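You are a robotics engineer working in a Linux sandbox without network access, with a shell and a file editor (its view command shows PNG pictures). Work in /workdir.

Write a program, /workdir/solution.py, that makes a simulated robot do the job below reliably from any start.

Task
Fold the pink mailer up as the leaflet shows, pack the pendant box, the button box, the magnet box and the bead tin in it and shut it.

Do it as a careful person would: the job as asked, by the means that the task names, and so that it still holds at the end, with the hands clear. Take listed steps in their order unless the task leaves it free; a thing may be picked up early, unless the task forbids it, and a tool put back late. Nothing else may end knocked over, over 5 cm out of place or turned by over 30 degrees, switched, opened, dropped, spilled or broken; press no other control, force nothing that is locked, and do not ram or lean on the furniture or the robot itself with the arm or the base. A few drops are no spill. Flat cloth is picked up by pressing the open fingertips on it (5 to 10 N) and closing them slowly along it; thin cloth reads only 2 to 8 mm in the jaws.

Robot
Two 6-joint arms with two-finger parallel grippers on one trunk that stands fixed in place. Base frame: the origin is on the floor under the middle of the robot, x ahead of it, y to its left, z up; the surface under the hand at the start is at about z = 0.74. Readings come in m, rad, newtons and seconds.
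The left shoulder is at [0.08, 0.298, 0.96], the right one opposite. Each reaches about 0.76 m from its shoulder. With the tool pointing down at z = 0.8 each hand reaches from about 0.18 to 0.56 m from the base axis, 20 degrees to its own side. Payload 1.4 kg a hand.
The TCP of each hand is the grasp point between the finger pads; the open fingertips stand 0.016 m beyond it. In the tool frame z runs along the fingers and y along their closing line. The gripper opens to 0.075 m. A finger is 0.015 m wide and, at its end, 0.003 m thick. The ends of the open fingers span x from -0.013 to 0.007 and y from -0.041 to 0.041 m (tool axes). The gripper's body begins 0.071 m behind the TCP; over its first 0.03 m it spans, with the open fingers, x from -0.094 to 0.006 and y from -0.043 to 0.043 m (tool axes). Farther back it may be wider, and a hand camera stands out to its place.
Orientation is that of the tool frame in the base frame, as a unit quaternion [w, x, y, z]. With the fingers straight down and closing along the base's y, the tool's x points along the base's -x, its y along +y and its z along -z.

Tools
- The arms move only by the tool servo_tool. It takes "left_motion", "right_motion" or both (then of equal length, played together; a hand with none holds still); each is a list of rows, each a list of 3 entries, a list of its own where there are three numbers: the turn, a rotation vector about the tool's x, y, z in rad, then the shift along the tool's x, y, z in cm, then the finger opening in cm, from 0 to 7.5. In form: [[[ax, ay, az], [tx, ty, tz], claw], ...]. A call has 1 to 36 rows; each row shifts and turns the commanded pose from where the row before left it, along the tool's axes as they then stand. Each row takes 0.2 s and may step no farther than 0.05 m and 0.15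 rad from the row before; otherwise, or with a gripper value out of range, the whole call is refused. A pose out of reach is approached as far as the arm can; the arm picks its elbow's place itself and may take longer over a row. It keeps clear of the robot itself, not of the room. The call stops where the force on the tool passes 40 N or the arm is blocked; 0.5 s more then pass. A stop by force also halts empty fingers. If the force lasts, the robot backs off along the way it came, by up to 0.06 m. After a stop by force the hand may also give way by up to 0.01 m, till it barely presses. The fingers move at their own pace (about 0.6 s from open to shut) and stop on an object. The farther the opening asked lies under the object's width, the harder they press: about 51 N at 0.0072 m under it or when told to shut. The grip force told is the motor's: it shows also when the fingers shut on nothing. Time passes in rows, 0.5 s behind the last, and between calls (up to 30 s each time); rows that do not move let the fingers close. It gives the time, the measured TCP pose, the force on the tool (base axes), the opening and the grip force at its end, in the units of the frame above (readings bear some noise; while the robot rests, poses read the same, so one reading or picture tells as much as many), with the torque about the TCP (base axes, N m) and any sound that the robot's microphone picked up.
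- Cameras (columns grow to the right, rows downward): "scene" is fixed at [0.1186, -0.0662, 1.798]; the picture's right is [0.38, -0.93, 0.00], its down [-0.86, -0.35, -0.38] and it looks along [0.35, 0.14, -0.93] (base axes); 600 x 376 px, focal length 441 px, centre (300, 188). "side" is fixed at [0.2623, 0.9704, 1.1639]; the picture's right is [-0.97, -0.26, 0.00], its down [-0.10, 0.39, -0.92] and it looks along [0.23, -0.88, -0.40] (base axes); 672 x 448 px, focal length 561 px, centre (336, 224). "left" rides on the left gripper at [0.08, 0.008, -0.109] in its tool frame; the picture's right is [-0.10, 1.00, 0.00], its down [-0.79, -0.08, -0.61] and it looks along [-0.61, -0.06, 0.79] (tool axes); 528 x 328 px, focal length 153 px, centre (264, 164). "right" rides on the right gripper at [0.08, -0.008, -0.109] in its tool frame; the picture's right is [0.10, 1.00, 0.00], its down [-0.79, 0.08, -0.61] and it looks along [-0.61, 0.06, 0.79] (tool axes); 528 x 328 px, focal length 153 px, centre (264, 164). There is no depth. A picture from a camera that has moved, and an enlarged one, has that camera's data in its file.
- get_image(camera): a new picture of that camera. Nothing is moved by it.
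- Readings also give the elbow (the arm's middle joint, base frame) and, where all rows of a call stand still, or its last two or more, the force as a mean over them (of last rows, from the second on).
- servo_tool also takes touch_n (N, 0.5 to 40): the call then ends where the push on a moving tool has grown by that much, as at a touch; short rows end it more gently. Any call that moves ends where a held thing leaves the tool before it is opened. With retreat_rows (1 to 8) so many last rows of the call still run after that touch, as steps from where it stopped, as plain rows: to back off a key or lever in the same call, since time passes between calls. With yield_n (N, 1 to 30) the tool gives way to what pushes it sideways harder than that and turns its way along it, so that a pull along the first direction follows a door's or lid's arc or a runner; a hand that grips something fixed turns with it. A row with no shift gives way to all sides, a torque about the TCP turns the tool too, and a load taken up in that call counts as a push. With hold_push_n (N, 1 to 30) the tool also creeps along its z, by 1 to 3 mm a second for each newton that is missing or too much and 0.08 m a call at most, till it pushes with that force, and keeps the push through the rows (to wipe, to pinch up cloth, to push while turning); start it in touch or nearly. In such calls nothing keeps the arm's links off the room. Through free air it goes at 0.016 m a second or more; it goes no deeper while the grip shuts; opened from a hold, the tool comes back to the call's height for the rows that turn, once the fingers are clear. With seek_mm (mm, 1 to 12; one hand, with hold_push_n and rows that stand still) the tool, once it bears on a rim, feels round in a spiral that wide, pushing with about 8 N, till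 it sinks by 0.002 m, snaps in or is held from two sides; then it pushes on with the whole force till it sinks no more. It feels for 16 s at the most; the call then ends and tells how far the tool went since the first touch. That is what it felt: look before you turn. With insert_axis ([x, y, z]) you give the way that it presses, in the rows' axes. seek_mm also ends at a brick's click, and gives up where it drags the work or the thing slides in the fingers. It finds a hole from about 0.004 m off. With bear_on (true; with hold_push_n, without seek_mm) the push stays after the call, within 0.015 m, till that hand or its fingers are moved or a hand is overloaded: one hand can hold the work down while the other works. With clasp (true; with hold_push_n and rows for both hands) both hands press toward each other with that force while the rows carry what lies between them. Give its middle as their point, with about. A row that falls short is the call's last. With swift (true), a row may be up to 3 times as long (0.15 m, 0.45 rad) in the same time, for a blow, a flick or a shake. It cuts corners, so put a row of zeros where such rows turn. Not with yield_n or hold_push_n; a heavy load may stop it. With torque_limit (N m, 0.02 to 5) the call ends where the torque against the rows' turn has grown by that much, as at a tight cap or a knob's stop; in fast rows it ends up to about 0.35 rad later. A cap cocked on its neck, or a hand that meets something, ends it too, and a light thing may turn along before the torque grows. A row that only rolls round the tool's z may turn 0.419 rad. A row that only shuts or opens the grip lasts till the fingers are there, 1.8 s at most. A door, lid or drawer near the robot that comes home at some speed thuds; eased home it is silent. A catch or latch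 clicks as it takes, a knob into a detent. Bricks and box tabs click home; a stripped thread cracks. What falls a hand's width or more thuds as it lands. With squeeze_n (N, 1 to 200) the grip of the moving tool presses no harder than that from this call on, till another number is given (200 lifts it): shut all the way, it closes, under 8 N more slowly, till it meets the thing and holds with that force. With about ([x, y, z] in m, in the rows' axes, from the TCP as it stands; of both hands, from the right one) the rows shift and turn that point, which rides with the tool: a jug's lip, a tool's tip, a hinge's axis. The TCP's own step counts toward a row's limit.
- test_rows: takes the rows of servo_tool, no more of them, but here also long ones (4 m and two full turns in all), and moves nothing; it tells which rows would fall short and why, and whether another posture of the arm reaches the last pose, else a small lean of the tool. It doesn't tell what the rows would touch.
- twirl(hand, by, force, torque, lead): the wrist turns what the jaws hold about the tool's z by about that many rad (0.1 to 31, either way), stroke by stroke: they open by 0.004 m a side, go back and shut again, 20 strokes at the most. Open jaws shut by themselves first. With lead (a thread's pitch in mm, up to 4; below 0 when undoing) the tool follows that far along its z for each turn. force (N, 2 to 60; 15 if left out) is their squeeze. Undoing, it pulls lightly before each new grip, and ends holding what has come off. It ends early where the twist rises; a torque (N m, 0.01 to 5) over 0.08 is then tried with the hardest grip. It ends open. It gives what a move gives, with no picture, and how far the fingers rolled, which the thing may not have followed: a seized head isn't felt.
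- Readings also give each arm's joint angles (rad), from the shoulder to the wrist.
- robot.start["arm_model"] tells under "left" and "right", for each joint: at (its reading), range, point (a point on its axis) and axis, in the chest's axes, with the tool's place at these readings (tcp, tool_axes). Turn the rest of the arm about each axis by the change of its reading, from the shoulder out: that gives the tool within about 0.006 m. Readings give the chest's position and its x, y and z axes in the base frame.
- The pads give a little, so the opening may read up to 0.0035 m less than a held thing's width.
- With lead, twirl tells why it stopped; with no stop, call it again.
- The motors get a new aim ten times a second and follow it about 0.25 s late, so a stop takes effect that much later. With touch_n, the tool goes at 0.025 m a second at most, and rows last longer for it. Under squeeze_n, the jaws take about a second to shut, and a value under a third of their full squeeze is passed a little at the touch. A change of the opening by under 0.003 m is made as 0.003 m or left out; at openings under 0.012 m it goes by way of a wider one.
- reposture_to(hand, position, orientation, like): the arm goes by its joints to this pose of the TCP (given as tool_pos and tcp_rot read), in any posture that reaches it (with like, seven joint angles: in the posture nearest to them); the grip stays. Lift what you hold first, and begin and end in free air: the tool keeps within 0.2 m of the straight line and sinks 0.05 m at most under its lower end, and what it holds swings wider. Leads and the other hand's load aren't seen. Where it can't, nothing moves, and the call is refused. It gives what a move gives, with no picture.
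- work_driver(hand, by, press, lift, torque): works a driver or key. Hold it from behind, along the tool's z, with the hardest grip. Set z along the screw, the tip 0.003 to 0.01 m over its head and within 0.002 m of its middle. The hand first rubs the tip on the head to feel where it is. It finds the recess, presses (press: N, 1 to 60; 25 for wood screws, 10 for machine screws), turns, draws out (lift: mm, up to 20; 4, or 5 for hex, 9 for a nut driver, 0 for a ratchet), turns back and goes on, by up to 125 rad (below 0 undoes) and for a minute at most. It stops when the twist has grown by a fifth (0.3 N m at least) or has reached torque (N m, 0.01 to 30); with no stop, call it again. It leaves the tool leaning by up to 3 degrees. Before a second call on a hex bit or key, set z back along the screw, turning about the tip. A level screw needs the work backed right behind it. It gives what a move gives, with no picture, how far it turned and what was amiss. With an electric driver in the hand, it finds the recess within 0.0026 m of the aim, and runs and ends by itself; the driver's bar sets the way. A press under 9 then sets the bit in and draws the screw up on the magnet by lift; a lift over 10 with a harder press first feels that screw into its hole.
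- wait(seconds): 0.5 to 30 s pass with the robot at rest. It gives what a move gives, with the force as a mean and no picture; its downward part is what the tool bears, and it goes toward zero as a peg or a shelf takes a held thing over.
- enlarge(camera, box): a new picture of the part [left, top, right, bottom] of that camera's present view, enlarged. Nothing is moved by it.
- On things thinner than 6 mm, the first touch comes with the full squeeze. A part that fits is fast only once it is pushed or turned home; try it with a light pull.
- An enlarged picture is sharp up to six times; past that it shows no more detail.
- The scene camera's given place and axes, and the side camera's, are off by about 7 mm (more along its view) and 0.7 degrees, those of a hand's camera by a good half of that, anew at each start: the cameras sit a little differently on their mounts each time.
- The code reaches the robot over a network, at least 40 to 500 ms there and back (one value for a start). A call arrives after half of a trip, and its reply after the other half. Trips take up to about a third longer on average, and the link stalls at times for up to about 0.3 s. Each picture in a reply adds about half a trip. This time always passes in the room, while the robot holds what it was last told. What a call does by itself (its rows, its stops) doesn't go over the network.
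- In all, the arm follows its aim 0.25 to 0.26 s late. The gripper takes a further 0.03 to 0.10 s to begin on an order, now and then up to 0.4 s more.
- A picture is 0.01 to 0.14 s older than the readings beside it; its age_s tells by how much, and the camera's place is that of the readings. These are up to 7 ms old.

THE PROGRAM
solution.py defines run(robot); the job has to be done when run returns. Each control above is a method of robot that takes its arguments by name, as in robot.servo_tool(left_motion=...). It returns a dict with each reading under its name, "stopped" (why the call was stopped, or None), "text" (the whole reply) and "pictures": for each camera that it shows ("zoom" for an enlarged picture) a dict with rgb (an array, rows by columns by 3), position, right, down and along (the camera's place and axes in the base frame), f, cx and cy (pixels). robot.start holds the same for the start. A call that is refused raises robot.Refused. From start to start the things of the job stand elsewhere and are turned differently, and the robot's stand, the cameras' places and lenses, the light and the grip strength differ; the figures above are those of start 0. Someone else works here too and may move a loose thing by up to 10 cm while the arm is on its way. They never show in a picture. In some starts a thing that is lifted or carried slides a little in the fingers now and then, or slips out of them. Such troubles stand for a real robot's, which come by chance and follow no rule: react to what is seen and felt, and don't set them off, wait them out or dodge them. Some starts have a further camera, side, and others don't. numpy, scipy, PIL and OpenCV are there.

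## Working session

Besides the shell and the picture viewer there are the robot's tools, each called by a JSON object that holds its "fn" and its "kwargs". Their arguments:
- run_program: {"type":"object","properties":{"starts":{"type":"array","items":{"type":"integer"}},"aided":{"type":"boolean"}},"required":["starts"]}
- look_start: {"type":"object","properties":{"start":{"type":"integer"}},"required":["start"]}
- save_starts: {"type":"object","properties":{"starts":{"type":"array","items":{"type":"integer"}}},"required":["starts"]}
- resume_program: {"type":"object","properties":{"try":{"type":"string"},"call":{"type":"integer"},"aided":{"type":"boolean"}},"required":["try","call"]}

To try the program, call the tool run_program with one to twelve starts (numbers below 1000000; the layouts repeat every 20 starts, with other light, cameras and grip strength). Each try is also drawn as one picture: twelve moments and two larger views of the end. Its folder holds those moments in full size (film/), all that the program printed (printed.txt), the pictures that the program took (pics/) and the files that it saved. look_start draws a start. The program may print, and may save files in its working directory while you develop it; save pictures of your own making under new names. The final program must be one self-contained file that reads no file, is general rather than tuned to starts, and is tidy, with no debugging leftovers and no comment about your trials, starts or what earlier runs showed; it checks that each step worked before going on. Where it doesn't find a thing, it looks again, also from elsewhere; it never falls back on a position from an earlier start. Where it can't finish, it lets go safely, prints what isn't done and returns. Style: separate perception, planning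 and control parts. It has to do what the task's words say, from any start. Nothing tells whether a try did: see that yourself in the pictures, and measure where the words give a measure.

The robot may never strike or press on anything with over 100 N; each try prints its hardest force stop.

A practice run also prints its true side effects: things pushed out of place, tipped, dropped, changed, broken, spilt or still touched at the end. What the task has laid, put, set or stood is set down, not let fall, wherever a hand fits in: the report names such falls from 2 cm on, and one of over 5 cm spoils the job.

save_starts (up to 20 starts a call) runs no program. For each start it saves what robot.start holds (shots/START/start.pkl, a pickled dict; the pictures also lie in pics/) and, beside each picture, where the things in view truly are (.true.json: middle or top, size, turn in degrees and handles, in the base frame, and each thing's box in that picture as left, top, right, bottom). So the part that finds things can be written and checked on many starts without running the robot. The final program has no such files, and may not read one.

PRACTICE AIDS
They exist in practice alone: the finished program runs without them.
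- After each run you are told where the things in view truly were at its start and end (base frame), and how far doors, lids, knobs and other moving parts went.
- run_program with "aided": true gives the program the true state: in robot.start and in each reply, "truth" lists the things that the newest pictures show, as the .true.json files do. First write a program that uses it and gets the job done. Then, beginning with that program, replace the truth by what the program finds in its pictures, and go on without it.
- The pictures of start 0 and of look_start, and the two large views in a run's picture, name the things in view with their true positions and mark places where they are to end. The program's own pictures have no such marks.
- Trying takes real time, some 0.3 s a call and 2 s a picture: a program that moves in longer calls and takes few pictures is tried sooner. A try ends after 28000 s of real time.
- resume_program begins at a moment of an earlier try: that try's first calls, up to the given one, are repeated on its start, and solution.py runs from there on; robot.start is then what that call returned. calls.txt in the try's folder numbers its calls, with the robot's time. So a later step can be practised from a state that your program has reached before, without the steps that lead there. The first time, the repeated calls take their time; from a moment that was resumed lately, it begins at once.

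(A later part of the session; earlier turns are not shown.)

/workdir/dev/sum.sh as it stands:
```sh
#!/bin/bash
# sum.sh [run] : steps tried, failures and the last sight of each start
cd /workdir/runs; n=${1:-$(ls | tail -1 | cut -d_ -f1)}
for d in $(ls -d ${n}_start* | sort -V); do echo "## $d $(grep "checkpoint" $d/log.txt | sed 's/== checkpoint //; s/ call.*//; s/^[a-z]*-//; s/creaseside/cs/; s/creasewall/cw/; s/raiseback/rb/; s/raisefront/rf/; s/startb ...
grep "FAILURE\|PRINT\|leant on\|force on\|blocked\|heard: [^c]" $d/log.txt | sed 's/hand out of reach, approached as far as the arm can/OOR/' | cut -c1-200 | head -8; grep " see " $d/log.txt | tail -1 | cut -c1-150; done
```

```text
truly, at the end (base frame, m): pink mailer middle [0.405, 0.006, 0.741], turned -91.0 degrees; pendant box middle [0.406, 0.011, 0.751], turned -1.0 degrees; pink mailer inside top [0.409, 0.006, 0.743], turned -91.0 degrees; button box middle [0.403, 0.013, 0.766], turned 179.0 degrees; magnet box middle [0.402, 0.007, 0.782], turned 88.0 degrees; bead tin middle [0.4, 0.005, 0.797], turned 46.0 degrees; pink mailer left wall top middle [0.407, 0.086, 0.818], turned to 90.7 degrees (shut 90.0, open 0.0); pink mailer right wall top middle [0.404, -0.074, 0.818], turned to 92.4 degrees (shut 90.0, open 0.0); pink mailer left front ear middle [0.378, 0.087, 0.779], turned to 89.5 degrees (shut 90.0, open 0.0); pink mailer left outer wall middle [0.407, 0.09, 0.78], turned to 89.7 degrees (shut 90.0, open 0.0); pink mailer left inner wall middle [0.407, 0.083, 0.781], turned to 88.8 degrees (shut 90.0, open 0.0); pink mailer right front ear middle [0.375, -0.073, 0.779], turned to 89.5 degrees (shut 90.0, open 0.0); pink mailer left lid wing middle [0.409, 0.076, 0.788], turned to 95.2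 degrees (shut 90.0, open 0.0); pink mailer right outer wall middle [0.404, -0.077, 0.78], turned to 89.7 degrees (shut 90.0, open 0.0); pink mailer left back ear middle [0.435, 0.086, 0.778], turned to 89.5 degrees (shut 90.0, open 0.0); pink mailer right inner wall middle [0.404, -0.07, 0.781], turned to 87.0 degrees (shut 90.0, open 0.0)
truly, parts that move: pink mailer right front ear turns from 90 (shut) to 0 (open) degrees: -0 at the start, -51.1 to 158.9 on the way, 89.5 at the end; pink mailer front wall turns from 90 (shut) to 0 (open) degrees: -0 at the start, -0 to 154.7 on the way, 89.3 at the end; pink mailer left back ear turns from 90 (shut) to 0 (open) degrees: 0 at the start, -57.6 to 156.7 on the way, 89.5 at the end; pink mailer left inner wall turns from 90 (shut) to 0 (open) degrees: 0 at the start, 0 to 136.2 on the way, 88.8 at the end; pink mailer left wall top turns from 90 (shut) to 0 (open) degrees: 0 at the start, -0.8 to 94.8 on the way, 90.7 at the end; pink mailer right outer wall turns from 90 (shut) to 0 (open) degrees: -0 at the start, -0.6 to 90.4 on the way, 89.7 at the end; pink mailer left outer wall turns from 90 (shut) to 0 (open) degrees: -0 at the start, -1.4 to 90.4 on the way, 89.7 at the end; pink mailer left lid wing turns from 90 (shut) to 0 (open) degrees: 0 at the start, -0.1 to 165 on the way, 95.2 at the end

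start 73: the program ran to its end; ended at 932 s after 577 calls; force stops 0; side effects: none; picture: runs/086_start73/film.png
truly, at the start (base frame, m): pink mailer middle [0.336, 0.067, 0.741], turned -98.0 degrees; pendant box middle [0.504, 0.339, 0.748], turned 22.0 degrees; pink mailer inside top [0.34, 0.066, 0.743], turned -98.0 degrees; button box middle [0.289, 0.355, 0.748], turned 61.0 degrees; magnet box middle [0.396, -0.234, 0.748], turned -17.0 degrees; bead tin middle [0.308, -0.262, 0.748], turned -115.0 degrees; pink mailer right outer wall middle [0.319, -0.054, 0.741], turned to -0.0 degrees (shut 90.0, open 0.0); pink mailer right front ear middle [0.234, -0.023, 0.741], turned to -0.0 degrees (shut 90.0, open 0.0); pink mailer right wall top middle [0.314, -0.096, 0.741], turned to 0.0 degrees (shut 90.0, open 0.0); pink mailer right inner wall middle [0.308, -0.136, 0.741], turned to 0.0 degrees (shut 90.0, open 0.0); pink mailer left wall top middle [0.358, 0.229, 0.741], turned to 0.0 degrees (shut 90.0, open 0.0); pink mailer right back ear middle [0.41, -0.047, 0.741], turned to 0.0 degrees (shut 90.0, open 0.0); pink mailer left outer wall middle [0.352, 0.188, 0.741], turned to -0.0 degrees (shut 90.0, open 0.0); pink mailer front wall middle [0.247, 0.079, 0.741], turned to -0.0 degrees (shut 90.0, open 0.0); pink mailer left inner wall middle [0.363, 0.27, 0.741], turned to 0.0 degrees (shut 90.0, open 0.0); pink mailer left front ear middle [0.262, 0.181, 0.741], turned to -0.0 degrees (shut 90.0, open 0.0)
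truly, at the end (base frame, m): pink mailer middle [0.409, 0.004, 0.741], turned -90.0 degrees; pendant box middle [0.406, 0.007, 0.751], turned -1.0 degrees; pink mailer inside top [0.413, 0.004, 0.743], turned -90.0 degrees; button box middle [0.406, 0.01, 0.766], turned 0.0 degrees; magnet box middle [0.404, 0.005, 0.782], turned 0.0 degrees; bead tin middle [0.404, 0.002, 0.797], turned -123.0 degrees; pink mailer left wall top middle [0.41, 0.085, 0.818], turned to 90.8 degrees (shut 90.0, open 0.0); pink mailer right wall top middle [0.409, -0.076, 0.818], turned to 93.2 degrees (shut 90.0, open 0.0); pink mailer right front ear middle [0.38, -0.075, 0.779], turned to 89.5 degrees (shut 90.0, open 0.0); pink mailer left front ear middle [0.381, 0.085, 0.779], turned to 89.7 degrees (shut 90.0, open 0.0); pink mailer right outer wall middle [0.409, -0.079, 0.78], turned to 89.7 degrees (shut 90.0, open 0.0); pink mailer left outer wall middle [0.41, 0.088, 0.78], turned to 89.7 degrees (shut 90.0, open 0.0); pink mailer right inner wall middle [0.409, -0.072, 0.781], turned to 86.2 degrees (shut 90.0, open 0.0); pink mailer left inner wall middle [0.41, 0.081, 0.781], turned to 88.6 degrees (shut 90.0, open 0.0); pink mailer right lid wing middle [0.412, -0.066, 0.788], turned to 93.6 degrees (shut 90.0, open 0.0); pink mailer left lid wing middle [0.412, 0.074, 0.788], turned to 94.9 degrees (shut 90.0, open 0.0)
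truly, parts that move: pink mailer right outer wall turns from 90 (shut) to 0 (open) degrees: -0 at the start, -0.6 to 90.4 on the way, 89.7 at the end; pink mailer right front ear turns from 90 (shut) to 0 (open) degrees: -0 at the start, -43 to 159.7 on the way, 89.5 at the end; pink mailer right wall top turns from 90 (shut) to 0 (open) degrees: 0 at the start, -0.7 to 94.5 on the way, 93.2 at the end; pink mailer right inner wall turns from 90 (shut) to 0 (open) degrees: 0 at the start, 0 to 137.5 on the way, 86.2 at the end; pink mailer left wall top turns from 90 (shut) to 0 (open) degrees: 0 at the start, 0 to 94.8 on the way, 90.8 at the end; pink mailer right back ear turns from 90 (shut) to 0 (open) degrees: 0 at the start, -53.2 to 158 on the way, 89.5 at the end; pink mailer left outer wall turns from 90 (shut) to 0 (open) degrees: -0 at the start, -0.1 to 90.4 on the way, 89.7 at the end; pink mailer front wall turns from 90 (shut) to 0 (open) degrees: -0 at the start, -0 to 152.5 on the way, 89.3 at the end

start 74: the program ran to its end; ended at 1099 s after 739 calls; force stops 0; side effects: none; picture: runs/086_start74/film.png
truly, at the start (base frame, m): pink mailer middle [0.445, 0.113, 0.741], turned -73.0 degrees; pendant box middle [0.557, 0.443, 0.748], turned -139.0 degrees; pink mailer inside top [0.449, 0.114, 0.743], turned -73.0 degrees; button box middle [0.466, 0.389, 0.748], turned -119.0 degrees; magnet box middle [0.689, -0.107, 0.748], turned -15.0 degrees; bead tin middle [0.463, -0.26, 0.748], turned -7.0 degrees; pink mailer left front ear middle [0.33, 0.184, 0.741], turned to -0.0 degrees (shut 90.0, open 0.0); pink mailer left outer wall middle [0.409, 0.229, 0.741], turned to -0.0 degrees (shut 90.0, open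 0.0); pink mailer left wall top middle [0.397, 0.269, 0.741], turned to 0.0 degrees (shut 90.0, open 0.0); pink mailer left inner wall middle [0.384, 0.308, 0.741], turned to 0.0 degrees (shut 90.0, open 0.0); pink mailer front wall middle [0.36, 0.086, 0.741], turned to -0.0 degrees (shut 90.0, open 0.0); pink mailer left back ear middle [0.499, 0.237, 0.741], turned to 0.0 degrees (shut 90.0, open 0.0); pink mailer right front ear middle [0.392, -0.012, 0.741], turned to -0.0 degrees (shut 90.0, open 0.0); pink mailer back wall middle [0.531, 0.14, 0.741], turned to -0.0 degrees (shut 90.0, open 0.0); pink mailer right outer wall middle [0.482, -0.004, 0.741], turned to -0.0 degrees (shut 90.0, open 0.0); pink mailer left lid wing middle [0.585, 0.261, 0.741], turned to 0.0 degrees (shut 90.0, open 0.0)
truly, at the end (base frame, m): pink mailer middle [0.423, 0.008, 0.741], turned -91.0 degrees; pendant box middle [0.421, 0.009, 0.751], turned 179.0 degrees; pink mailer inside top [0.427, 0.008, 0.743], turned -91.0 degrees; button box middle [0.419, 0.009, 0.766], turned 179.0 degrees; magnet box middle [0.419, 0.007, 0.782], turned -1.0 degrees; bead tin middle [0.418, 0.006, 0.797], turned -13.0 degrees; pink mailer left wall top middle [0.424, 0.088, 0.818], turned to 90.8 degrees (shut 90.0, open 0.0); pink mailer right wall top middle [0.421, -0.072, 0.818], turned to 92.4 degrees (shut 90.0, open 0.0); pink mailer left front ear middle [0.395, 0.089, 0.779], turned to 89.5 degrees (shut 90.0, open 0.0); pink mailer left outer wall middle [0.424, 0.092, 0.78], turned to 89.7 degrees (shut 90.0, open 0.0); pink mailer left inner wall middle [0.424, 0.084, 0.781], turned to 88.6 degrees (shut 90.0, open 0.0); pink mailer left lid wing middle [0.427, 0.078, 0.788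], turned to 93.5 degrees (shut 90.0, open 0.0); pink mailer right front ear middle [0.392, -0.071, 0.779], turned to 89.5 degrees (shut 90.0, open 0.0); pink mailer right outer wall middle [0.421, -0.075, 0.78], turned to 89.7 degrees (shut 90.0, open 0.0); pink mailer left back ear middle [0.452, 0.087, 0.778], turned to 90.0 degrees (shut 90.0, open 0.0); pink mailer right inner wall middle [0.421, -0.068, 0.781], turned to 87.1 degrees (shut 90.0, open 0.0)
truly, parts that move: pink mailer left front ear turns from 90 (shut) to 0 (open) degrees: -0 at the start, -47.3 to 157.6 on the way, 89.5 at the end; pink mailer left outer wall turns from 90 (shut) to 0 (open) degrees: -0 at the start, -0.1 to 90.3 on the way, 89.7 at the end; pink mailer left wall top turns from 90 (shut) to 0 (open) degrees: 0 at the start, 0 to 95 on the way, 90.8 at the end; pink mailer left inner wall turns from 90 (shut) to 0 (open) degrees: 0 at the start, 0 to 138.1 on the way, 88.6 at the end; pink mailer front wall turns from 90 (shut) to 0 (open) degrees: -0 at the start, -0 to 153.7 on the way, 89.3 at the end; pink mailer left back ear turns from 90 (shut) to 0 (open) degrees: 0 at the start, -58.8 to 159.4 on the way, 90 at the end; pink mailer right front ear turns from 90 (shut) to 0 (open) degrees: -0 at the start, -47.2 to 158.8 on the way, 89.5 at the end; pink mailer back wall turns from 90 (shut) to 0 (open) degrees: -0 at the start, -0.6 to 156.6 on the way, 89.4 at the end

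start 75: the program ran to its end; ended at 1180 s after 583 calls; force stops 0; side effects: none; picture: runs/086_start75/film.png
truly, at the start (base frame, m): pink mailer middle [0.4, 0.029, 0.741], turned -57.0 degrees; pendant box middle [0.395, 0.248, 0.748], turned -146.0 degrees; pink mailer inside top [0.404, 0.031, 0.743], turned -57.0 degrees; button box middle [0.416, 0.346, 0.748], turned 17.0 degrees; magnet box middle [0.648, -0.179, 0.748], turned -94.0 degrees; bead tin middle [0.695, -0.277, 0.748], turned -45.0 degrees; pink mailer right front ear middle [0.381, -0.105, 0.741], turned to -0.0 degrees (shut 90.0, open 0.0); pink mailer left wall top middle [0.312, 0.167, 0.741], turned to 0.0 degrees (shut 90.0, open 0.0); pink mailer left inner wall middle [0.29, 0.202, 0.741], turned to 0.0 degrees (shut 90.0, open 0.0); pink mailer front wall middle [0.325, -0.019, 0.741], turned to -0.0 degrees (shut 90.0, open 0.0); pink mailer left outer wall middle [0.335, 0.132, 0.741], turned to -0.0 degrees (shut 90.0, open 0.0); pink mailer left front ear middle [0.27, 0.068, 0.741], turned to -0.0 degrees (shut 90.0, open 0.0); pink mailer left back ear middle [0.419, 0.164, 0.741], turned to 0.0 degrees (shut 90.0, open 0.0); pink mailer right outer wall middle [0.466, -0.074, 0.741], turned to -0.0 degrees (shut 90.0, open 0.0); pink mailer right wall top middle [0.489, -0.109, 0.741], turned to 0.0 degrees (shut 90.0, open 0.0); pink mailer right inner wall middle [0.511, -0.143, 0.741], turned to 0.0 degrees (shut 90.0, open 0.0)
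truly, at the end (base frame, m): pink mailer middle [0.416, 0.005, 0.741], turned -93.0 degrees; pendant box middle [0.41, 0.006, 0.751], turned 177.0 degrees; pink mailer inside top [0.42, 0.005, 0.743], turned -93.0 degrees; button box middle [0.412, 0.007, 0.766], turned -3.0 degrees; magnet box middle [0.416, 0.004, 0.782], turned -92.0 degrees; bead tin middle [0.414, 0.003, 0.797], turned -19.0 degrees; pink mailer left wall top middle [0.419, 0.085, 0.819], turned to 90.2 degrees (shut 90.0, open 0.0); pink mailer right wall top middle [0.412, -0.075, 0.818], turned to 91.7 degrees (shut 90.0, open 0.0); pink mailer left front ear middle [0.39, 0.086, 0.779], turned to 89.5 degrees (shut 90.0, open 0.0); pink mailer left outer wall middle [0.419, 0.088, 0.78], turned to 89.6 degrees (shut 90.0, open 0.0); pink mailer left inner wall middle [0.419, 0.081, 0.781], turned to 89.3 degrees (shut 90.0, open 0.0); pink mailer left lid wing middle [0.421, 0.074, 0.788], turned to 96.4 degrees (shut 90.0, open 0.0); pink mailer right front ear middle [0.383, -0.074, 0.779], turned to 89.5 degrees (shut 90.0, open 0.0); pink mailer right outer wall middle [0.412, -0.078, 0.78], turned to 89.7 degrees (shut 90.0, open 0.0); pink mailer left back ear middle [0.447, 0.084, 0.778], turned to 89.5 degrees (shut 90.0, open 0.0); pink mailer right inner wall middle [0.412, -0.071, 0.781], turned to 87.7 degrees (shut 90.0, open 0.0)
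truly, parts that move: pink mailer right front ear turns from 90 (shut) to 0 (open) degrees: -0 at the start, -48.6 to 163.5 on the way, 89.5 at the end; pink mailer left wall top turns from 90 (shut) to 0 (open) degrees: 0 at the start, -0.8 to 92 on the way, 90.2 at the end; pink mailer left inner wall turns from 90 (shut) to 0 (open) degrees: 0 at the start, 0 to 136.9 on the way, 89.3 at the end; pink mailer front wall turns from 90 (shut) to 0 (open) degrees: -0 at the start, -0 to 153.8 on the way, 89.3 at the end; pink mailer left outer wall turns from 90 (shut) to 0 (open) degrees: -0 at the start, -1.3 to 90.4 on the way, 89.6 at the end; pink mailer left front ear turns from 90 (shut) to 0 (open) degrees: -0 at the start, -48.6 to 157.2 on the way, 89.5 at the end; pink mailer left back ear turns from 90 (shut) to 0 (open) degrees: 0 at the start, -59.2 to 154.1 on the way, 89.5 at the end; pink mailer right outer wall turns from 90 (shut) to 0 (open) degrees: -0 at the start, -0.6 to 90.4 on the way, 89.7 at the end

start 76: the program ran to its end; ended at 920 s after 572 calls; force stops 0; side effects: none; picture: runs/086_start76/film.png
truly, at the start (base frame, m): pink mailer middle [0.384, 0.004, 0.741], turned -94.0 degrees; pendant box middle [0.564, 0.199, 0.748], turned 64.0 degrees; pink mailer inside top [0.388, 0.003, 0.743], turned -94.0 degrees; button box middle [0.535, 0.317, 0.748], turned 130.0 degrees; magnet box middle [0.49, -0.245, 0.748], turned 169.0 degrees; bead tin middle [0.35, -0.351, 0.748], turned 58.0 degrees; pink mailer right inner wall middle [0.371, -0.201, 0.741], turned to 0.0 degrees (shut 90.0, open 0.0); pink mailer right wall top middle [0.374, -0.16, 0.741], turned to 0.0 degrees (shut 90.0, open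 0.0); pink mailer right outer wall middle [0.376, -0.118, 0.741], turned to -0.0 degrees (shut 90.0, open 0.0); pink mailer right front ear middle [0.289, -0.094, 0.741], turned to -0.0 degrees (shut 90.0, open 0.0); pink mailer right back ear middle [0.466, -0.104, 0.741], turned to 0.0 degrees (shut 90.0, open 0.0); pink mailer front wall middle [0.294, 0.009, 0.741], turned to -0.0 degrees (shut 90.0, open 0.0); pink mailer right lid wing middle [0.554, -0.107, 0.741], turned to 0.0 degrees (shut 90.0, open 0.0); pink mailer back wall middle [0.474, -0.002, 0.741], turned to -0.0 degrees (shut 90.0, open 0.0); pink mailer lid middle [0.562, -0.007, 0.741], turned to -0.0 degrees (shut 90.0, open 0.0); pink mailer left front ear middle [0.302, 0.112, 0.741], turned to -0.0 degrees (shut 90.0, open 0.0)
truly, at the end (base frame, m): pink mailer middle [0.413, -0.001, 0.741], turned -91.0 degrees; pendant box middle [0.41, 0.0, 0.751], turned 89.0 degrees; pink mailer inside top [0.417, -0.001, 0.743], turned -91.0 degrees; button box middle [0.409, 0.005, 0.766], turned 178.0 degrees; magnet box middle [0.407, -0.001, 0.782], turned 179.0 degrees; bead tin middle [0.407, -0.004, 0.797], turned 65.0 degrees; pink mailer left wall top middle [0.414, 0.079, 0.818], turned to 90.6 degrees (shut 90.0, open 0.0); pink mailer right wall top middle [0.411, -0.081, 0.818], turned to 93.3 degrees (shut 90.0, open 0.0); pink mailer left front ear middle [0.385, 0.079, 0.779], turned to 89.5 degrees (shut 90.0, open 0.0); pink mailer left outer wall middle [0.414, 0.082, 0.78], turned to 89.7 degrees (shut 90.0, open 0.0); pink mailer right front ear middle [0.382, -0.081, 0.779], turned to 89.5 degrees (shut 90.0, open 0.0); pink mailer left inner wall middle [0.414, 0.075,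 0.781], turned to 88.8 degrees (shut 90.0, open 0.0); pink mailer right outer wall middle [0.411, -0.085, 0.78], turned to 89.7 degrees (shut 90.0, open 0.0); pink mailer left lid wing middle [0.417, 0.068, 0.788], turned to 95.2 degrees (shut 90.0, open 0.0); pink mailer right inner wall middle [0.411, -0.078, 0.781], turned to 86.2 degrees (shut 90.0, open 0.0); pink mailer left back ear middle [0.442, 0.078, 0.778], turned to 89.5 degrees (shut 90.0, open 0.0)
truly, parts that move: pink mailer right inner wall turns from 90 (shut) to 0 (open) degrees: 0 at the start, 0 to 136.7 on the way, 86.2 at the end; pink mailer right wall top turns from 90 (shut) to 0 (open) degrees: 0 at the start, -0.8 to 95 on the way, 93.3 at the end; pink mailer right outer wall turns from 90 (shut) to 0 (open) degrees: -0 at the start, -0.6 to 90.4 on the way, 89.7 at the end; pink mailer right front ear turns from 90 (shut) to 0 (open) degrees: -0 at the start, -50.2 to 164.3 on the way, 89.5 at the end; pink mailer right back ear turns from 90 (shut) to 0 (open) degrees: 0 at the start, -55 to 159.5 on the way, 89.5 at the end; pink mailer front wall turns from 90 (shut) to 0 (open) degrees: -0 at the start, -0 to 154.4 on the way, 89.3 at the end; pink mailer right lid wing turns from 90 (shut) to 0 (open) degrees: 0 at the start, -1.3 to 159.7 on the way, 92.4 at the end; pink mailer back wall turns from 90 (shut) to 0 (open) degrees: -0 at the start, -0.6 to 155.5 on the way, 89.4 at the end

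start 77: the program ran to its end; ended at 899 s after 722 calls; force stops 0; side effects: none; picture: runs/086_start77/film.png
truly, at the start (base frame, m): pink mailer middle [0.389, -0.004, 0.741], turned -101.0 degrees; pendant box middle [0.339, 0.408, 0.748], turned 157.0 degrees; pink mailer inside top [0.393, -0.004, 0.743], turned -101.0 degrees; button box middle [0.312, 0.205, 0.748], turned -66.0 degrees; magnet box middle [0.411, -0.385, 0.748], turned -68.0 degrees; bead tin middle [0.518, -0.25, 0.748], turned 23.0 degrees; pink mailer left front ear middle [0.322, 0.114, 0.741], turned to -0.0 degrees (shut 90.0, open 0.0); pink mailer right front ear middle [0.283, -0.088, 0.741], turned to -0.0 degrees (shut 90.0, open 0.0); pink mailer right outer wall middle [0.367, -0.123, 0.741], turned to -0.0 degrees (shut 90.0, open 0.0); pink mailer right wall top middle [0.359, -0.165, 0.741], turned to 0.0 degrees (shut 90.0, open 0.0); pink mailer front wall middle [0.301, 0.013, 0.741], turned to -0.0 degrees (shut 90.0, open 0.0); pink mailer left outer wall middle [0.412, 0.116, 0.741], turned to -0.0 degrees (shut 90.0, open 0.0); pink mailer right inner wall middle [0.351, -0.205, 0.741], turned to 0.0 degrees (shut 90.0, open 0.0); pink mailer left wall top middle [0.42, 0.157, 0.741], turned to 0.0 degrees (shut 90.0, open 0.0); pink mailer right back ear middle [0.457, -0.121, 0.741], turned to 0.0 degrees (shut 90.0, open 0.0); pink mailer left inner wall middle [0.428, 0.198, 0.741], turned to 0.0 degrees (shut 90.0, open 0.0)
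truly, at the end (base frame, m): pink mailer middle [0.407, -0.001, 0.741], turned -91.0 degrees; pendant box middle [0.405, -0.001, 0.751], turned 179.0 degrees; pink mailer inside top [0.411, -0.001, 0.743], turned -91.0 degrees; button box middle [0.404, 0.001, 0.766], turned -1.0 degrees; magnet box middle [0.401, -0.004, 0.782], turned -90.0 degrees; bead tin middle [0.401, -0.004, 0.797], turned 13.0 degrees; pink mailer left wall top middle [0.409, 0.079, 0.819], turned to 89.9 degrees (shut 90.0, open 0.0); pink mailer right wall top middle [0.405, -0.081, 0.818], turned to 92.4 degrees (shut 90.0, open 0.0); pink mailer left front ear middle [0.38, 0.08, 0.779], turned to 89.5 degrees (shut 90.0, open 0.0); pink mailer left outer wall middle [0.409, 0.083, 0.78], turned to 89.6 degrees (shut 90.0, open 0.0); pink mailer right front ear middle [0.376, -0.08, 0.779], turned to 89.5 degrees (shut 90.0, open 0.0); pink mailer left inner wall middle [0.409, 0.075, 0.781], turned to 89.6 degrees (shut 90.0, open 0.0); pink mailer right outer wall middle [0.405, -0.084, 0.78], turned to 89.7 degrees (shut 90.0, open 0.0); pink mailer left lid wing middle [0.412, 0.069, 0.788], turned to 93.7 degrees (shut 90.0, open 0.0); pink mailer right inner wall middle [0.405, -0.077, 0.781], turned to 87.1 degrees (shut 90.0, open 0.0); pink mailer right lid wing middle [0.408, -0.072, 0.788], turned to 91.6 degrees (shut 90.0, open 0.0)
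truly, parts that move: pink mailer left front ear turns from 90 (shut) to 0 (open) degrees: -0 at the start, -31.6 to 153.7 on the way, 89.5 at the end; pink mailer right front ear turns from 90 (shut) to 0 (open) degrees: -0 at the start, -31.9 to 163.6 on the way, 89.5 at the end; pink mailer right outer wall turns from 90 (shut) to 0 (open) degrees: -0 at the start, -0.5 to 90.4 on the way, 89.7 at the end; pink mailer right wall top turns from 90 (shut) to 0 (open) degrees: 0 at the start, -0.2 to 95.1 on the way, 92.4 at the end; pink mailer front wall turns from 90 (shut) to 0 (open) degrees: -0 at the start, -0 to 149.6 on the way, 89.3 at the end; pink mailer left outer wall turns from 90 (shut) to 0 (open) degrees: -0 at the start, -0.1 to 90.3 on the way, 89.6 at the end; pink mailer right inner wall turns from 90 (shut) to 0 (open) degrees: 0 at the start, -0.1 to 136.2 on the way, 87.1 at the end; pink mailer left wall top turns from 90 (shut) to 0 (open) degrees: 0 at the start, -0.5 to 91.7 on the way, 89.9 at the end

start 78: the program ran to its end; ended at 1158 s after 618 calls; force stops 0; side effects: none; picture: runs/086_start78/film.png
truly, at the start (base frame, m): pink mailer middle [0.432, 0.127, 0.741], turned -76.0 degrees; pendant box middle [0.351, 0.499, 0.748], turned 153.0 degrees; pink mailer inside top [0.435, 0.128, 0.743], turned -76.0 degrees; button box middle [0.63, 0.367, 0.748], turned 38.0 degrees; magnet box middle [0.322, -0.225, 0.748], turned 149.0 degrees; bead tin middle [0.361, -0.076, 0.748], turned 33.0 degrees; pink mailer left inner wall middle [0.381, 0.326, 0.741], turned to 0.0 degrees (shut 90.0, open 0.0); pink mailer left wall top middle [0.391, 0.286, 0.741], turned to 0.0 degrees (shut 90.0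, open 0.0); pink mailer right front ear middle [0.371, 0.006, 0.741], turned to -0.0 degrees (shut 90.0, open 0.0); pink mailer left outer wall middle [0.402, 0.246, 0.741], turned to -0.0 degrees (shut 90.0, open 0.0); pink mailer front wall middle [0.345, 0.105, 0.741], turned to -0.0 degrees (shut 90.0, open 0.0); pink mailer left front ear middle [0.32, 0.205, 0.741], turned to -0.0 degrees (shut 90.0, open 0.0); pink mailer left back ear middle [0.492, 0.249, 0.741], turned to 0.0 degrees (shut 90.0, open 0.0); pink mailer right outer wall middle [0.462, 0.009, 0.741], turned to -0.0 degrees (shut 90.0, open 0.0); pink mailer right wall top middle [0.472, -0.031, 0.741], turned to 0.0 degrees (shut 90.0, open 0.0); pink mailer right inner wall middle [0.482, -0.071, 0.741], turned to 0.0 degrees (shut 90.0, open 0.0)
truly, at the end (base frame, m): pink mailer middle [0.387, 0.004, 0.741], turned -93.0 degrees; pendant box middle [0.385, 0.008, 0.751], turned 178.0 degrees; pink mailer inside top [0.391, 0.004, 0.743], turned -93.0 degrees; button box middle [0.383, 0.007, 0.766], turned -3.0 degrees; magnet box middle [0.382, 0.003, 0.782], turned 87.0 degrees; bead tin middle [0.381, 0.004, 0.797], turned 23.0 degrees; pink mailer left wall top middle [0.391, 0.084, 0.818], turned to 90.8 degrees (shut 90.0, open 0.0); pink mailer right wall top middle [0.383, -0.076, 0.818], turned to 92.1 degrees (shut 90.0, open 0.0); pink mailer left front ear middle [0.362, 0.085, 0.779], turned to 89.6 degrees (shut 90.0, open 0.0); pink mailer left outer wall middle [0.391, 0.087, 0.78], turned to 89.7 degrees (shut 90.0, open 0.0); pink mailer left inner wall middle [0.391, 0.08, 0.781], turned to 88.7 degrees (shut 90.0, open 0.0); pink mailer right outer wall middle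 [0.383, -0.08, 0.78], turned to 89.7 degrees (shut 90.0, open 0.0); pink mailer right front ear middle [0.354, -0.075, 0.779], turned to 89.5 degrees (shut 90.0, open 0.0); pink mailer left lid wing middle [0.393, 0.073, 0.788], turned to 95.8 degrees (shut 90.0, open 0.0); pink mailer right inner wall middle [0.383, -0.072, 0.781], turned to 87.4 degrees (shut 90.0, open 0.0); pink mailer left back ear middle [0.419, 0.082, 0.778], turned to 89.5 degrees (shut 90.0, open 0.0)
truly, parts that move: pink mailer left inner wall turns from 90 (shut) to 0 (open) degrees: 0 at the start, 0 to 136.3 on the way, 88.7 at the end; pink mailer left wall top turns from 90 (shut) to 0 (open) degrees: 0 at the start, -0.5 to 95 on the way, 90.8 at the end; pink mailer right front ear turns from 90 (shut) to 0 (open) degrees: -0 at the start, -40.7 to 164.6 on the way, 89.5 at the end; pink mailer left outer wall turns from 90 (shut) to 0 (open) degrees: -0 at the start, -0.1 to 90.3 on the way, 89.7 at the end; pink mailer front wall turns from 90 (shut) to 0 (open) degrees: -0 at the start, -0.3 to 151.9 on the way, 89.3 at the end; pink mailer left front ear turns from 90 (shut) to 0 (open) degrees: -0 at the start, -40.8 to 163.1 on the way, 89.6 at the end; pink mailer left back ear turns from 90 (shut) to 0 (open) degrees: 0 at the start, -55.6 to 153.6 on the way, 89.5 at the end; pink mailer right outer wall turns from 90 (shut) to 0 (open) degrees: -0 at the start, -0.7 to 90.4 on the way, 89.7 at the end

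start 79: the program ran to its end; ended at 997 s after 713 calls; force stops 1, the hardest at 40 N; side effects: none; picture: runs/086_start79/film.png
truly, at the start (base frame, m): pink mailer middle [0.479, 0.053, 0.741], turned 123.0 degrees; pendant box middle [0.289, 0.254, 0.748], turned 78.0 degrees; pink mailer inside top [0.476, 0.051, 0.743], turned 123.0 degrees; button box middle [0.438, 0.367, 0.748], turned 40.0 degrees; magnet box middle [0.379, -0.226, 0.748], turned -54.0 degrees; bead tin middle [0.279, -0.307, 0.748], turned -95.0 degrees; pink mailer right inner wall middle [0.368, 0.225, 0.741], turned to 0.0 degrees (shut 90.0, open 0.0); pink mailer right wall top middle [0.39, 0.19, 0.741], turned to 0.0 degrees (shut 90.0, open 0.0); pink mailer tuck flap middle [0.258, -0.09, 0.741], turned to -0.0 degrees (shut 90.0, open 0.0); pink mailer right outer wall middle [0.413, 0.155, 0.741], turned to -0.0 degrees (shut 90.0, open 0.0); pink mailer left lid wing middle [0.385, -0.128, 0.741], turned to 0.0 degrees (shut 90.0, open 0.0); pink mailer lid middle [0.329, -0.044, 0.741], turned to -0.0 degrees (shut 90.0, open 0.0); pink mailer right back ear middle [0.349, 0.091, 0.741], turned to 0.0 degrees (shut 90.0, open 0.0); pink mailer right front ear middle [0.497, 0.187, 0.741], turned to -0.0 degrees (shut 90.0, open 0.0); pink mailer left back ear middle [0.461, -0.081, 0.741], turned to 0.0 degrees (shut 90.0, open 0.0); pink mailer back wall middle [0.403, 0.004, 0.741], turned to -0.0 degrees (shut 90.0, open 0.0)
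truly, at the end (base frame, m): pink mailer middle [0.427, 0.01, 0.741], turned -90.0 degrees; pendant box middle [0.427, 0.013, 0.751], turned 90.0 degrees; pink mailer inside top [0.431, 0.01, 0.743], turned -90.0 degrees; button box middle [0.425, 0.014, 0.766], turned -1.0 degrees; magnet box middle [0.425, 0.01, 0.782], turned -90.0 degrees; bead tin middle [0.424, 0.01, 0.797], turned -95.0 degrees; pink mailer left wall top middle [0.427, 0.091, 0.818], turned to 91.4 degrees (shut 90.0, open 0.0); pink mailer right wall top middle [0.426, -0.07, 0.819], turned to 78.7 degrees (shut 90.0, open 0.0); pink mailer left front ear middle [0.398, 0.091, 0.779], turned to 89.5 degrees (shut 90.0, open 0.0); pink mailer left outer wall middle [0.427, 0.094, 0.78], turned to 89.7 degrees (shut 90.0, open 0.0); pink mailer left inner wall middle [0.427, 0.087, 0.781], turned to 88.0 degrees (shut 90.0, open 0.0); pink mailer left lid wing middle [0.43, 0.081, 0.788], turned to 93.4 degrees (shut 90.0, open 0.0); pink mailer right front ear middle [0.397, -0.07, 0.779], turned to 89.5 degrees (shut 90.0, open 0.0); pink mailer left back ear middle [0.455, 0.09, 0.778], turned to 89.8 degrees (shut 90.0, open 0.0); pink mailer right outer wall middle [0.426, -0.073, 0.78], turned to 89.7 degrees (shut 90.0, open 0.0); pink mailer right inner wall middle [0.426, -0.066, 0.782], turned to 100.7 degrees (shut 90.0, open 0.0)
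truly, parts that move: pink mailer right inner wall turns from 90 (shut) to 0 (open) degrees: 0 at the start, 0 to 137.3 on the way, 100.7 at the end; pink mailer right wall top turns from 90 (shut) to 0 (open) degrees: 0 at the start, 0 to 80.8 on the way, 78.7 at the end; pink mailer tuck flap turns from 90 (shut) to 0 (open) degrees: -0 at the start, -0.9 to 127.8 on the way, 88.2 at the end; pink mailer right outer wall turns from 90 (shut) to 0 (open) degrees: -0 at the start, -0.4 to 90.4 on the way, 89.7 at the end; pink mailer left lid wing turns from 90 (shut) to 0 (open) degrees: 0 at the start, -0.2 to 161.8 on the way, 93.4 at the end; pink mailer lid turns from 90 (shut) to 0 (open) degrees: -0 at the start, -9.9 to 91.5 on the way, 91.5 at the end; pink mailer right back ear turns from 90 (shut) to 0 (open) degrees: 0 at the start, -54.1 to 158.4 on the way, 89.5 at the end; pink mailer right front ear turns from 90 (shut) to 0 (open) degrees: -0 at the start, -32.1 to 164.4 on the way, 89.5 at the end
Drawing back: the tab of the right wall did not click home
```

```bash
cd /workdir; dev/sum.sh 086 | cut -c1-260; grep -n "" runs/086_start71/log.txt | sed -n '/liftedge/,$p' | cut -c1-190 | head -32
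```

```text
## 086_start60 place liftedge95 turnedge113 cw128 rb149 tb167 cw177 liftedge197 turnedge211 rf226 sbe244 fe262 fe273 co286 rbw296 lk302 sbe324 fe344 fe355 fe365 co378 lk388 ready pack fw543 fw553 ft565 sl577 end 
   see 596 (413,6,-91.6) sc 0.89 miss [ 1.  -0.7] -0.3 LID=88/92
## 086_start71 place liftedge124 turnedge142 turnedge153 turnedge164 turnedge185 turnedge196 turnedge207 
PRINT Drawing back: a move was stopped: OOR: row 7 (row 7: the arm would meet the robot's body; short by 0.032 m and 0.0 rad)
PRINT Drawing back: a move was stopped: OOR: row 7 (row 7: the arm would meet the robot's body; short by 0.033 m and 0.0 rad)
PRINT Drawing back: a move was stopped: OOR: row 7 (row 7: the arm would meet the robot's body; short by 0.032 m and 0.0 rad)
PRINT Drawing back: the left inner stays at 16 degrees
PRINT Drawing back: a move was stopped: OOR: row 7 (row 7: the arm would meet the robot's body; short by 0.032 m and 0.0 rad)
PRINT Drawing back: a move was stopped: OOR: row 7 (row 7: the arm would meet the robot's body; short by 0.031 m and 0.0 rad)
PRINT Drawing back: a move was stopped: OOR: row 7 (row 7: the arm would meet the robot's body; short by 0.034 m and 0.0 rad)
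FAILURE Failure('the left inner stays at 16 degrees') [('carry_out', 2140), ('raise_walls', 1944), ('crease_side', 1695), ('achieve', 1319)]
   see 218 (308,-2,-88.7) sc 0.78 miss [-0. -0.] -0.0 LFE=5/0 LI=16/19
## 086_start72 place liftedge87 turnedge105 cw120 rb142 tb160 cw170 liftedge190 turnedge204 rf219 sbe237 fe255 fe266 co280 rbw290 lk296 sbe317 fe337 fe349 co364 lk374 ready pack fw500 fw510 ft522 sl534 end 
   see 553 (415,6,-91.1) sc 0.88 miss [ 0.7 -0.6] 0.1 LID=89/92
## 086_start73 place liftedge120 turnedge138 cw155 rb176 tb194 cw204 liftedge224 turnedge238 rf254 sbe272 fe290 fe301 co315 rbw325 lk331 sbe353 fe373 fe385 co399 lk409 ready pack fw524 fw534 ft546 sl557 end 
   see 576 (407,1,-90.4) sc 0.91 miss [ 0.3 -0.5] 0.1 LID=90/92
## 086_start74 place liftedge107 turnedge125 cw141 rb163 tb181 cw191 liftedge211 turnedge225 rf240 sbe258 fe277 fe289 co304 rbw314 lk320 sbe342 fe362 fe374 co388 lk398 ready pack fw685 fw695 ft707 sl719 end 
   see 738 (416,4,-91.4) sc 0.89 miss [-0.7 -0.3] -0.2 LID=91/92
## 086_start75 place liftedge114 turnedge132 cw147 rb169 tb187 cw197 liftedge217 turnedge231 rf247 sbe265 fe283 fe294 co308 rbw318 lk324 sbe346 fe366 fe379 co394 lk408 ready pack fw528 fw538 ft550 sl563 end 
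   see 582 (423,6,-92.1) sc 0.90 miss [-0.  -1.4] -0.3 LID=88/92
## 086_start76 place liftedge113 turnedge131 cw147 rb168 tb186 cw196 liftedge216 turnedge230 rf246 sbe264 fe282 fe293 co307 rbw317 lk323 sbe345 fe364 fe376 co390 lk400 ready pack fw519 fw529 ft541 sl552 end 
   see 571 (416,2,-91.1) sc 0.87 miss [-0.5 -0.7] 0.0 LID=90/92
## 086_start77 place liftedge92 turnedge110 cw126 rb148 tb166 cw176 liftedge196 turnedge210 rf226 sbe244 fe262 fe273 co287 rbw297 lk303 sbe332 fe351 fe362 co376 lk386 ready pack fw668 fw678 ft690 sl702 end 
   see 721 (416,3,-91.1) sc 0.90 miss [-0.6 -1.6] 0.2 LID=88/92
## 086_start78 place liftedge116 turnedge134 cw151 rb171 tb189 cw199 liftedge218 turnedge232 rf248 sbe266 fe284 fe296 co310 rbw320 lk326 sbe349 fe370 fe381 co396 lk406 ready pack fw564 fw574 ft586 sl598 end 
   see 617 (406,4,-92.6) sc 0.86 miss [-0.6 -0.3] 0.1 LID=89/92
## 086_start79 place liftedge167 turnedge185 cw201 rb223 tb241 cw251 liftedge270 turnedge284 rf300 sbe318 fe337 fe349 co362 rbw372 lk378 sbe402 fe422 fe433 co446 lk456 lk512 ready pack fw659 fw669 ft681 sl693 end 
   [467] stopped (right hand): the force on the tool passed its limit at 40 N (the readings are from after the stop); the commanded pose is now the measured one
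PRINT Drawing back: the tab of the right wall did not click home
   see 712 (423,9,-90.2) sc 0.95 miss [ 1.6 -0.2] -0.1 LID=92/92 RT=90/79 RI=90/101
50:== checkpoint walls-liftedge124 call 124 t151
51:   see 128 (308,-2,-88.8) sc 0.77 
52:130 t162 pin |r 20,20,2 lag 11,5,-16 F 4,-1,25 | 
53:132 t165 table 2.1 |l -251,24,1 lag 0,1,-4 F -1,-1,14 w49 | 
54:133 t167 edge |l -237,25,2 lag 21,3,3 F -7,-3,4 w50 | 
55:134 t169 lift 30 |l -227,25,40 lag 39,9,4 F -13,0,5 w51 | LI=16 LT=13
56:136 t174 lifted |l -209,25,62 lag 17,0,5 F -5,2,6 w50 | LI=43 LT=9
57:   see 142 (308,-2,-88.8) sc 0.81 miss [ 0.  -0.1] -0.0 LI=18/19
58:== checkpoint walls-turnedge142 call 142 t180
59:   [143] left hand out of reach, approached as far as the arm can: row 7 (row 7: the arm would meet the robot's body; short by 0.032 m and 0.0 rad)
60:PRINT Drawing back: a move was stopped: hand out of reach, approached as far as the arm can: row 7 (row 7: the arm would meet the robot's body; short by 0.032 m and 0.0 rad)
61:144 t186 withdrew |l -255,-6,95 lag -1,0,0 F 0,0,0 w44 | LI=19 LT=-1
62:145 t188 withdrew |l -314,-22,129 lag 1,-1,0 F 2,0,1 w44 | 
63:146 t189 withdrew |l -317,-24,180 lag 0,0,0 F 0,-1,-1 w44 | 
64:147 t190 withdrew |r 273,11,174 lag 0,-2,-1 F 0,2,1 | 
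65:148 t192 withdrew |r 296,-7,236 lag 0,-1,-1 F -1,1,0 | 
66:149 t193 withdrew |r 297,-9,289 lag 0,-1,0 F -1,-1,-2 | 
67:   see 153 (308,-2,-88.7) sc 0.82 miss [-0.  -0.1] -0.1 LFE=4/0 LI=17/19
68:== checkpoint walls-turnedge153 call 153 t195
69:   [154] left hand out of reach, approached as far as the arm can: row 7 (row 7: the arm would meet the robot's body; short by 0.033 m and 0.0 rad)
70:PRINT Drawing back: a move was stopped: hand out of reach, approached as far as the arm can: row 7 (row 7: the arm would meet the robot's body; short by 0.033 m and 0.0 rad)
71:155 t202 withdrew |l -256,-6,98 lag 0,-1,1 F 0,-1,0 w44 | 
72:156 t203 withdrew |l -313,-25,130 lag 0,1,1 F 3,-1,0 w44 | 
73:157 t204 withdrew |l -317,-27,182 lag 0,2,1 F 0,0,0 w44 | 
74:158 t205 withdrew |r 273,9,175 lag 0,-1,-2 F 1,-1,0 | 
75:159 t207 withdrew |r 295,-9,235 lag 0,1,0 F 0,0,-1 | 
76:160 t208 withdrew |r 297,-8,290 lag 0,-2,0 F -1,-1,-2 | 
77:   see 164 (308,-2,-88.8) sc 0.81 miss [-0.1 -0.1] -0.0 LFE=5/0 LI=16/19
78:== checkpoint walls-turnedge164 call 164 t210
79:   [165] left hand out of reach, approached as far as the arm can: row 7 (row 7: the arm would meet the robot's body; short by 0.032 m and 0.0 rad)
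80:PRINT Drawing back: a move was stopped: hand out of reach, approached as far as the arm can: row 7 (row 7: the arm would meet the robot's body; short by 0.032 m and 0.0 rad)
81:166 t217 withdrew |l -256,-9,96 lag 0,0,0 F 1,0,0 w44 | 
```

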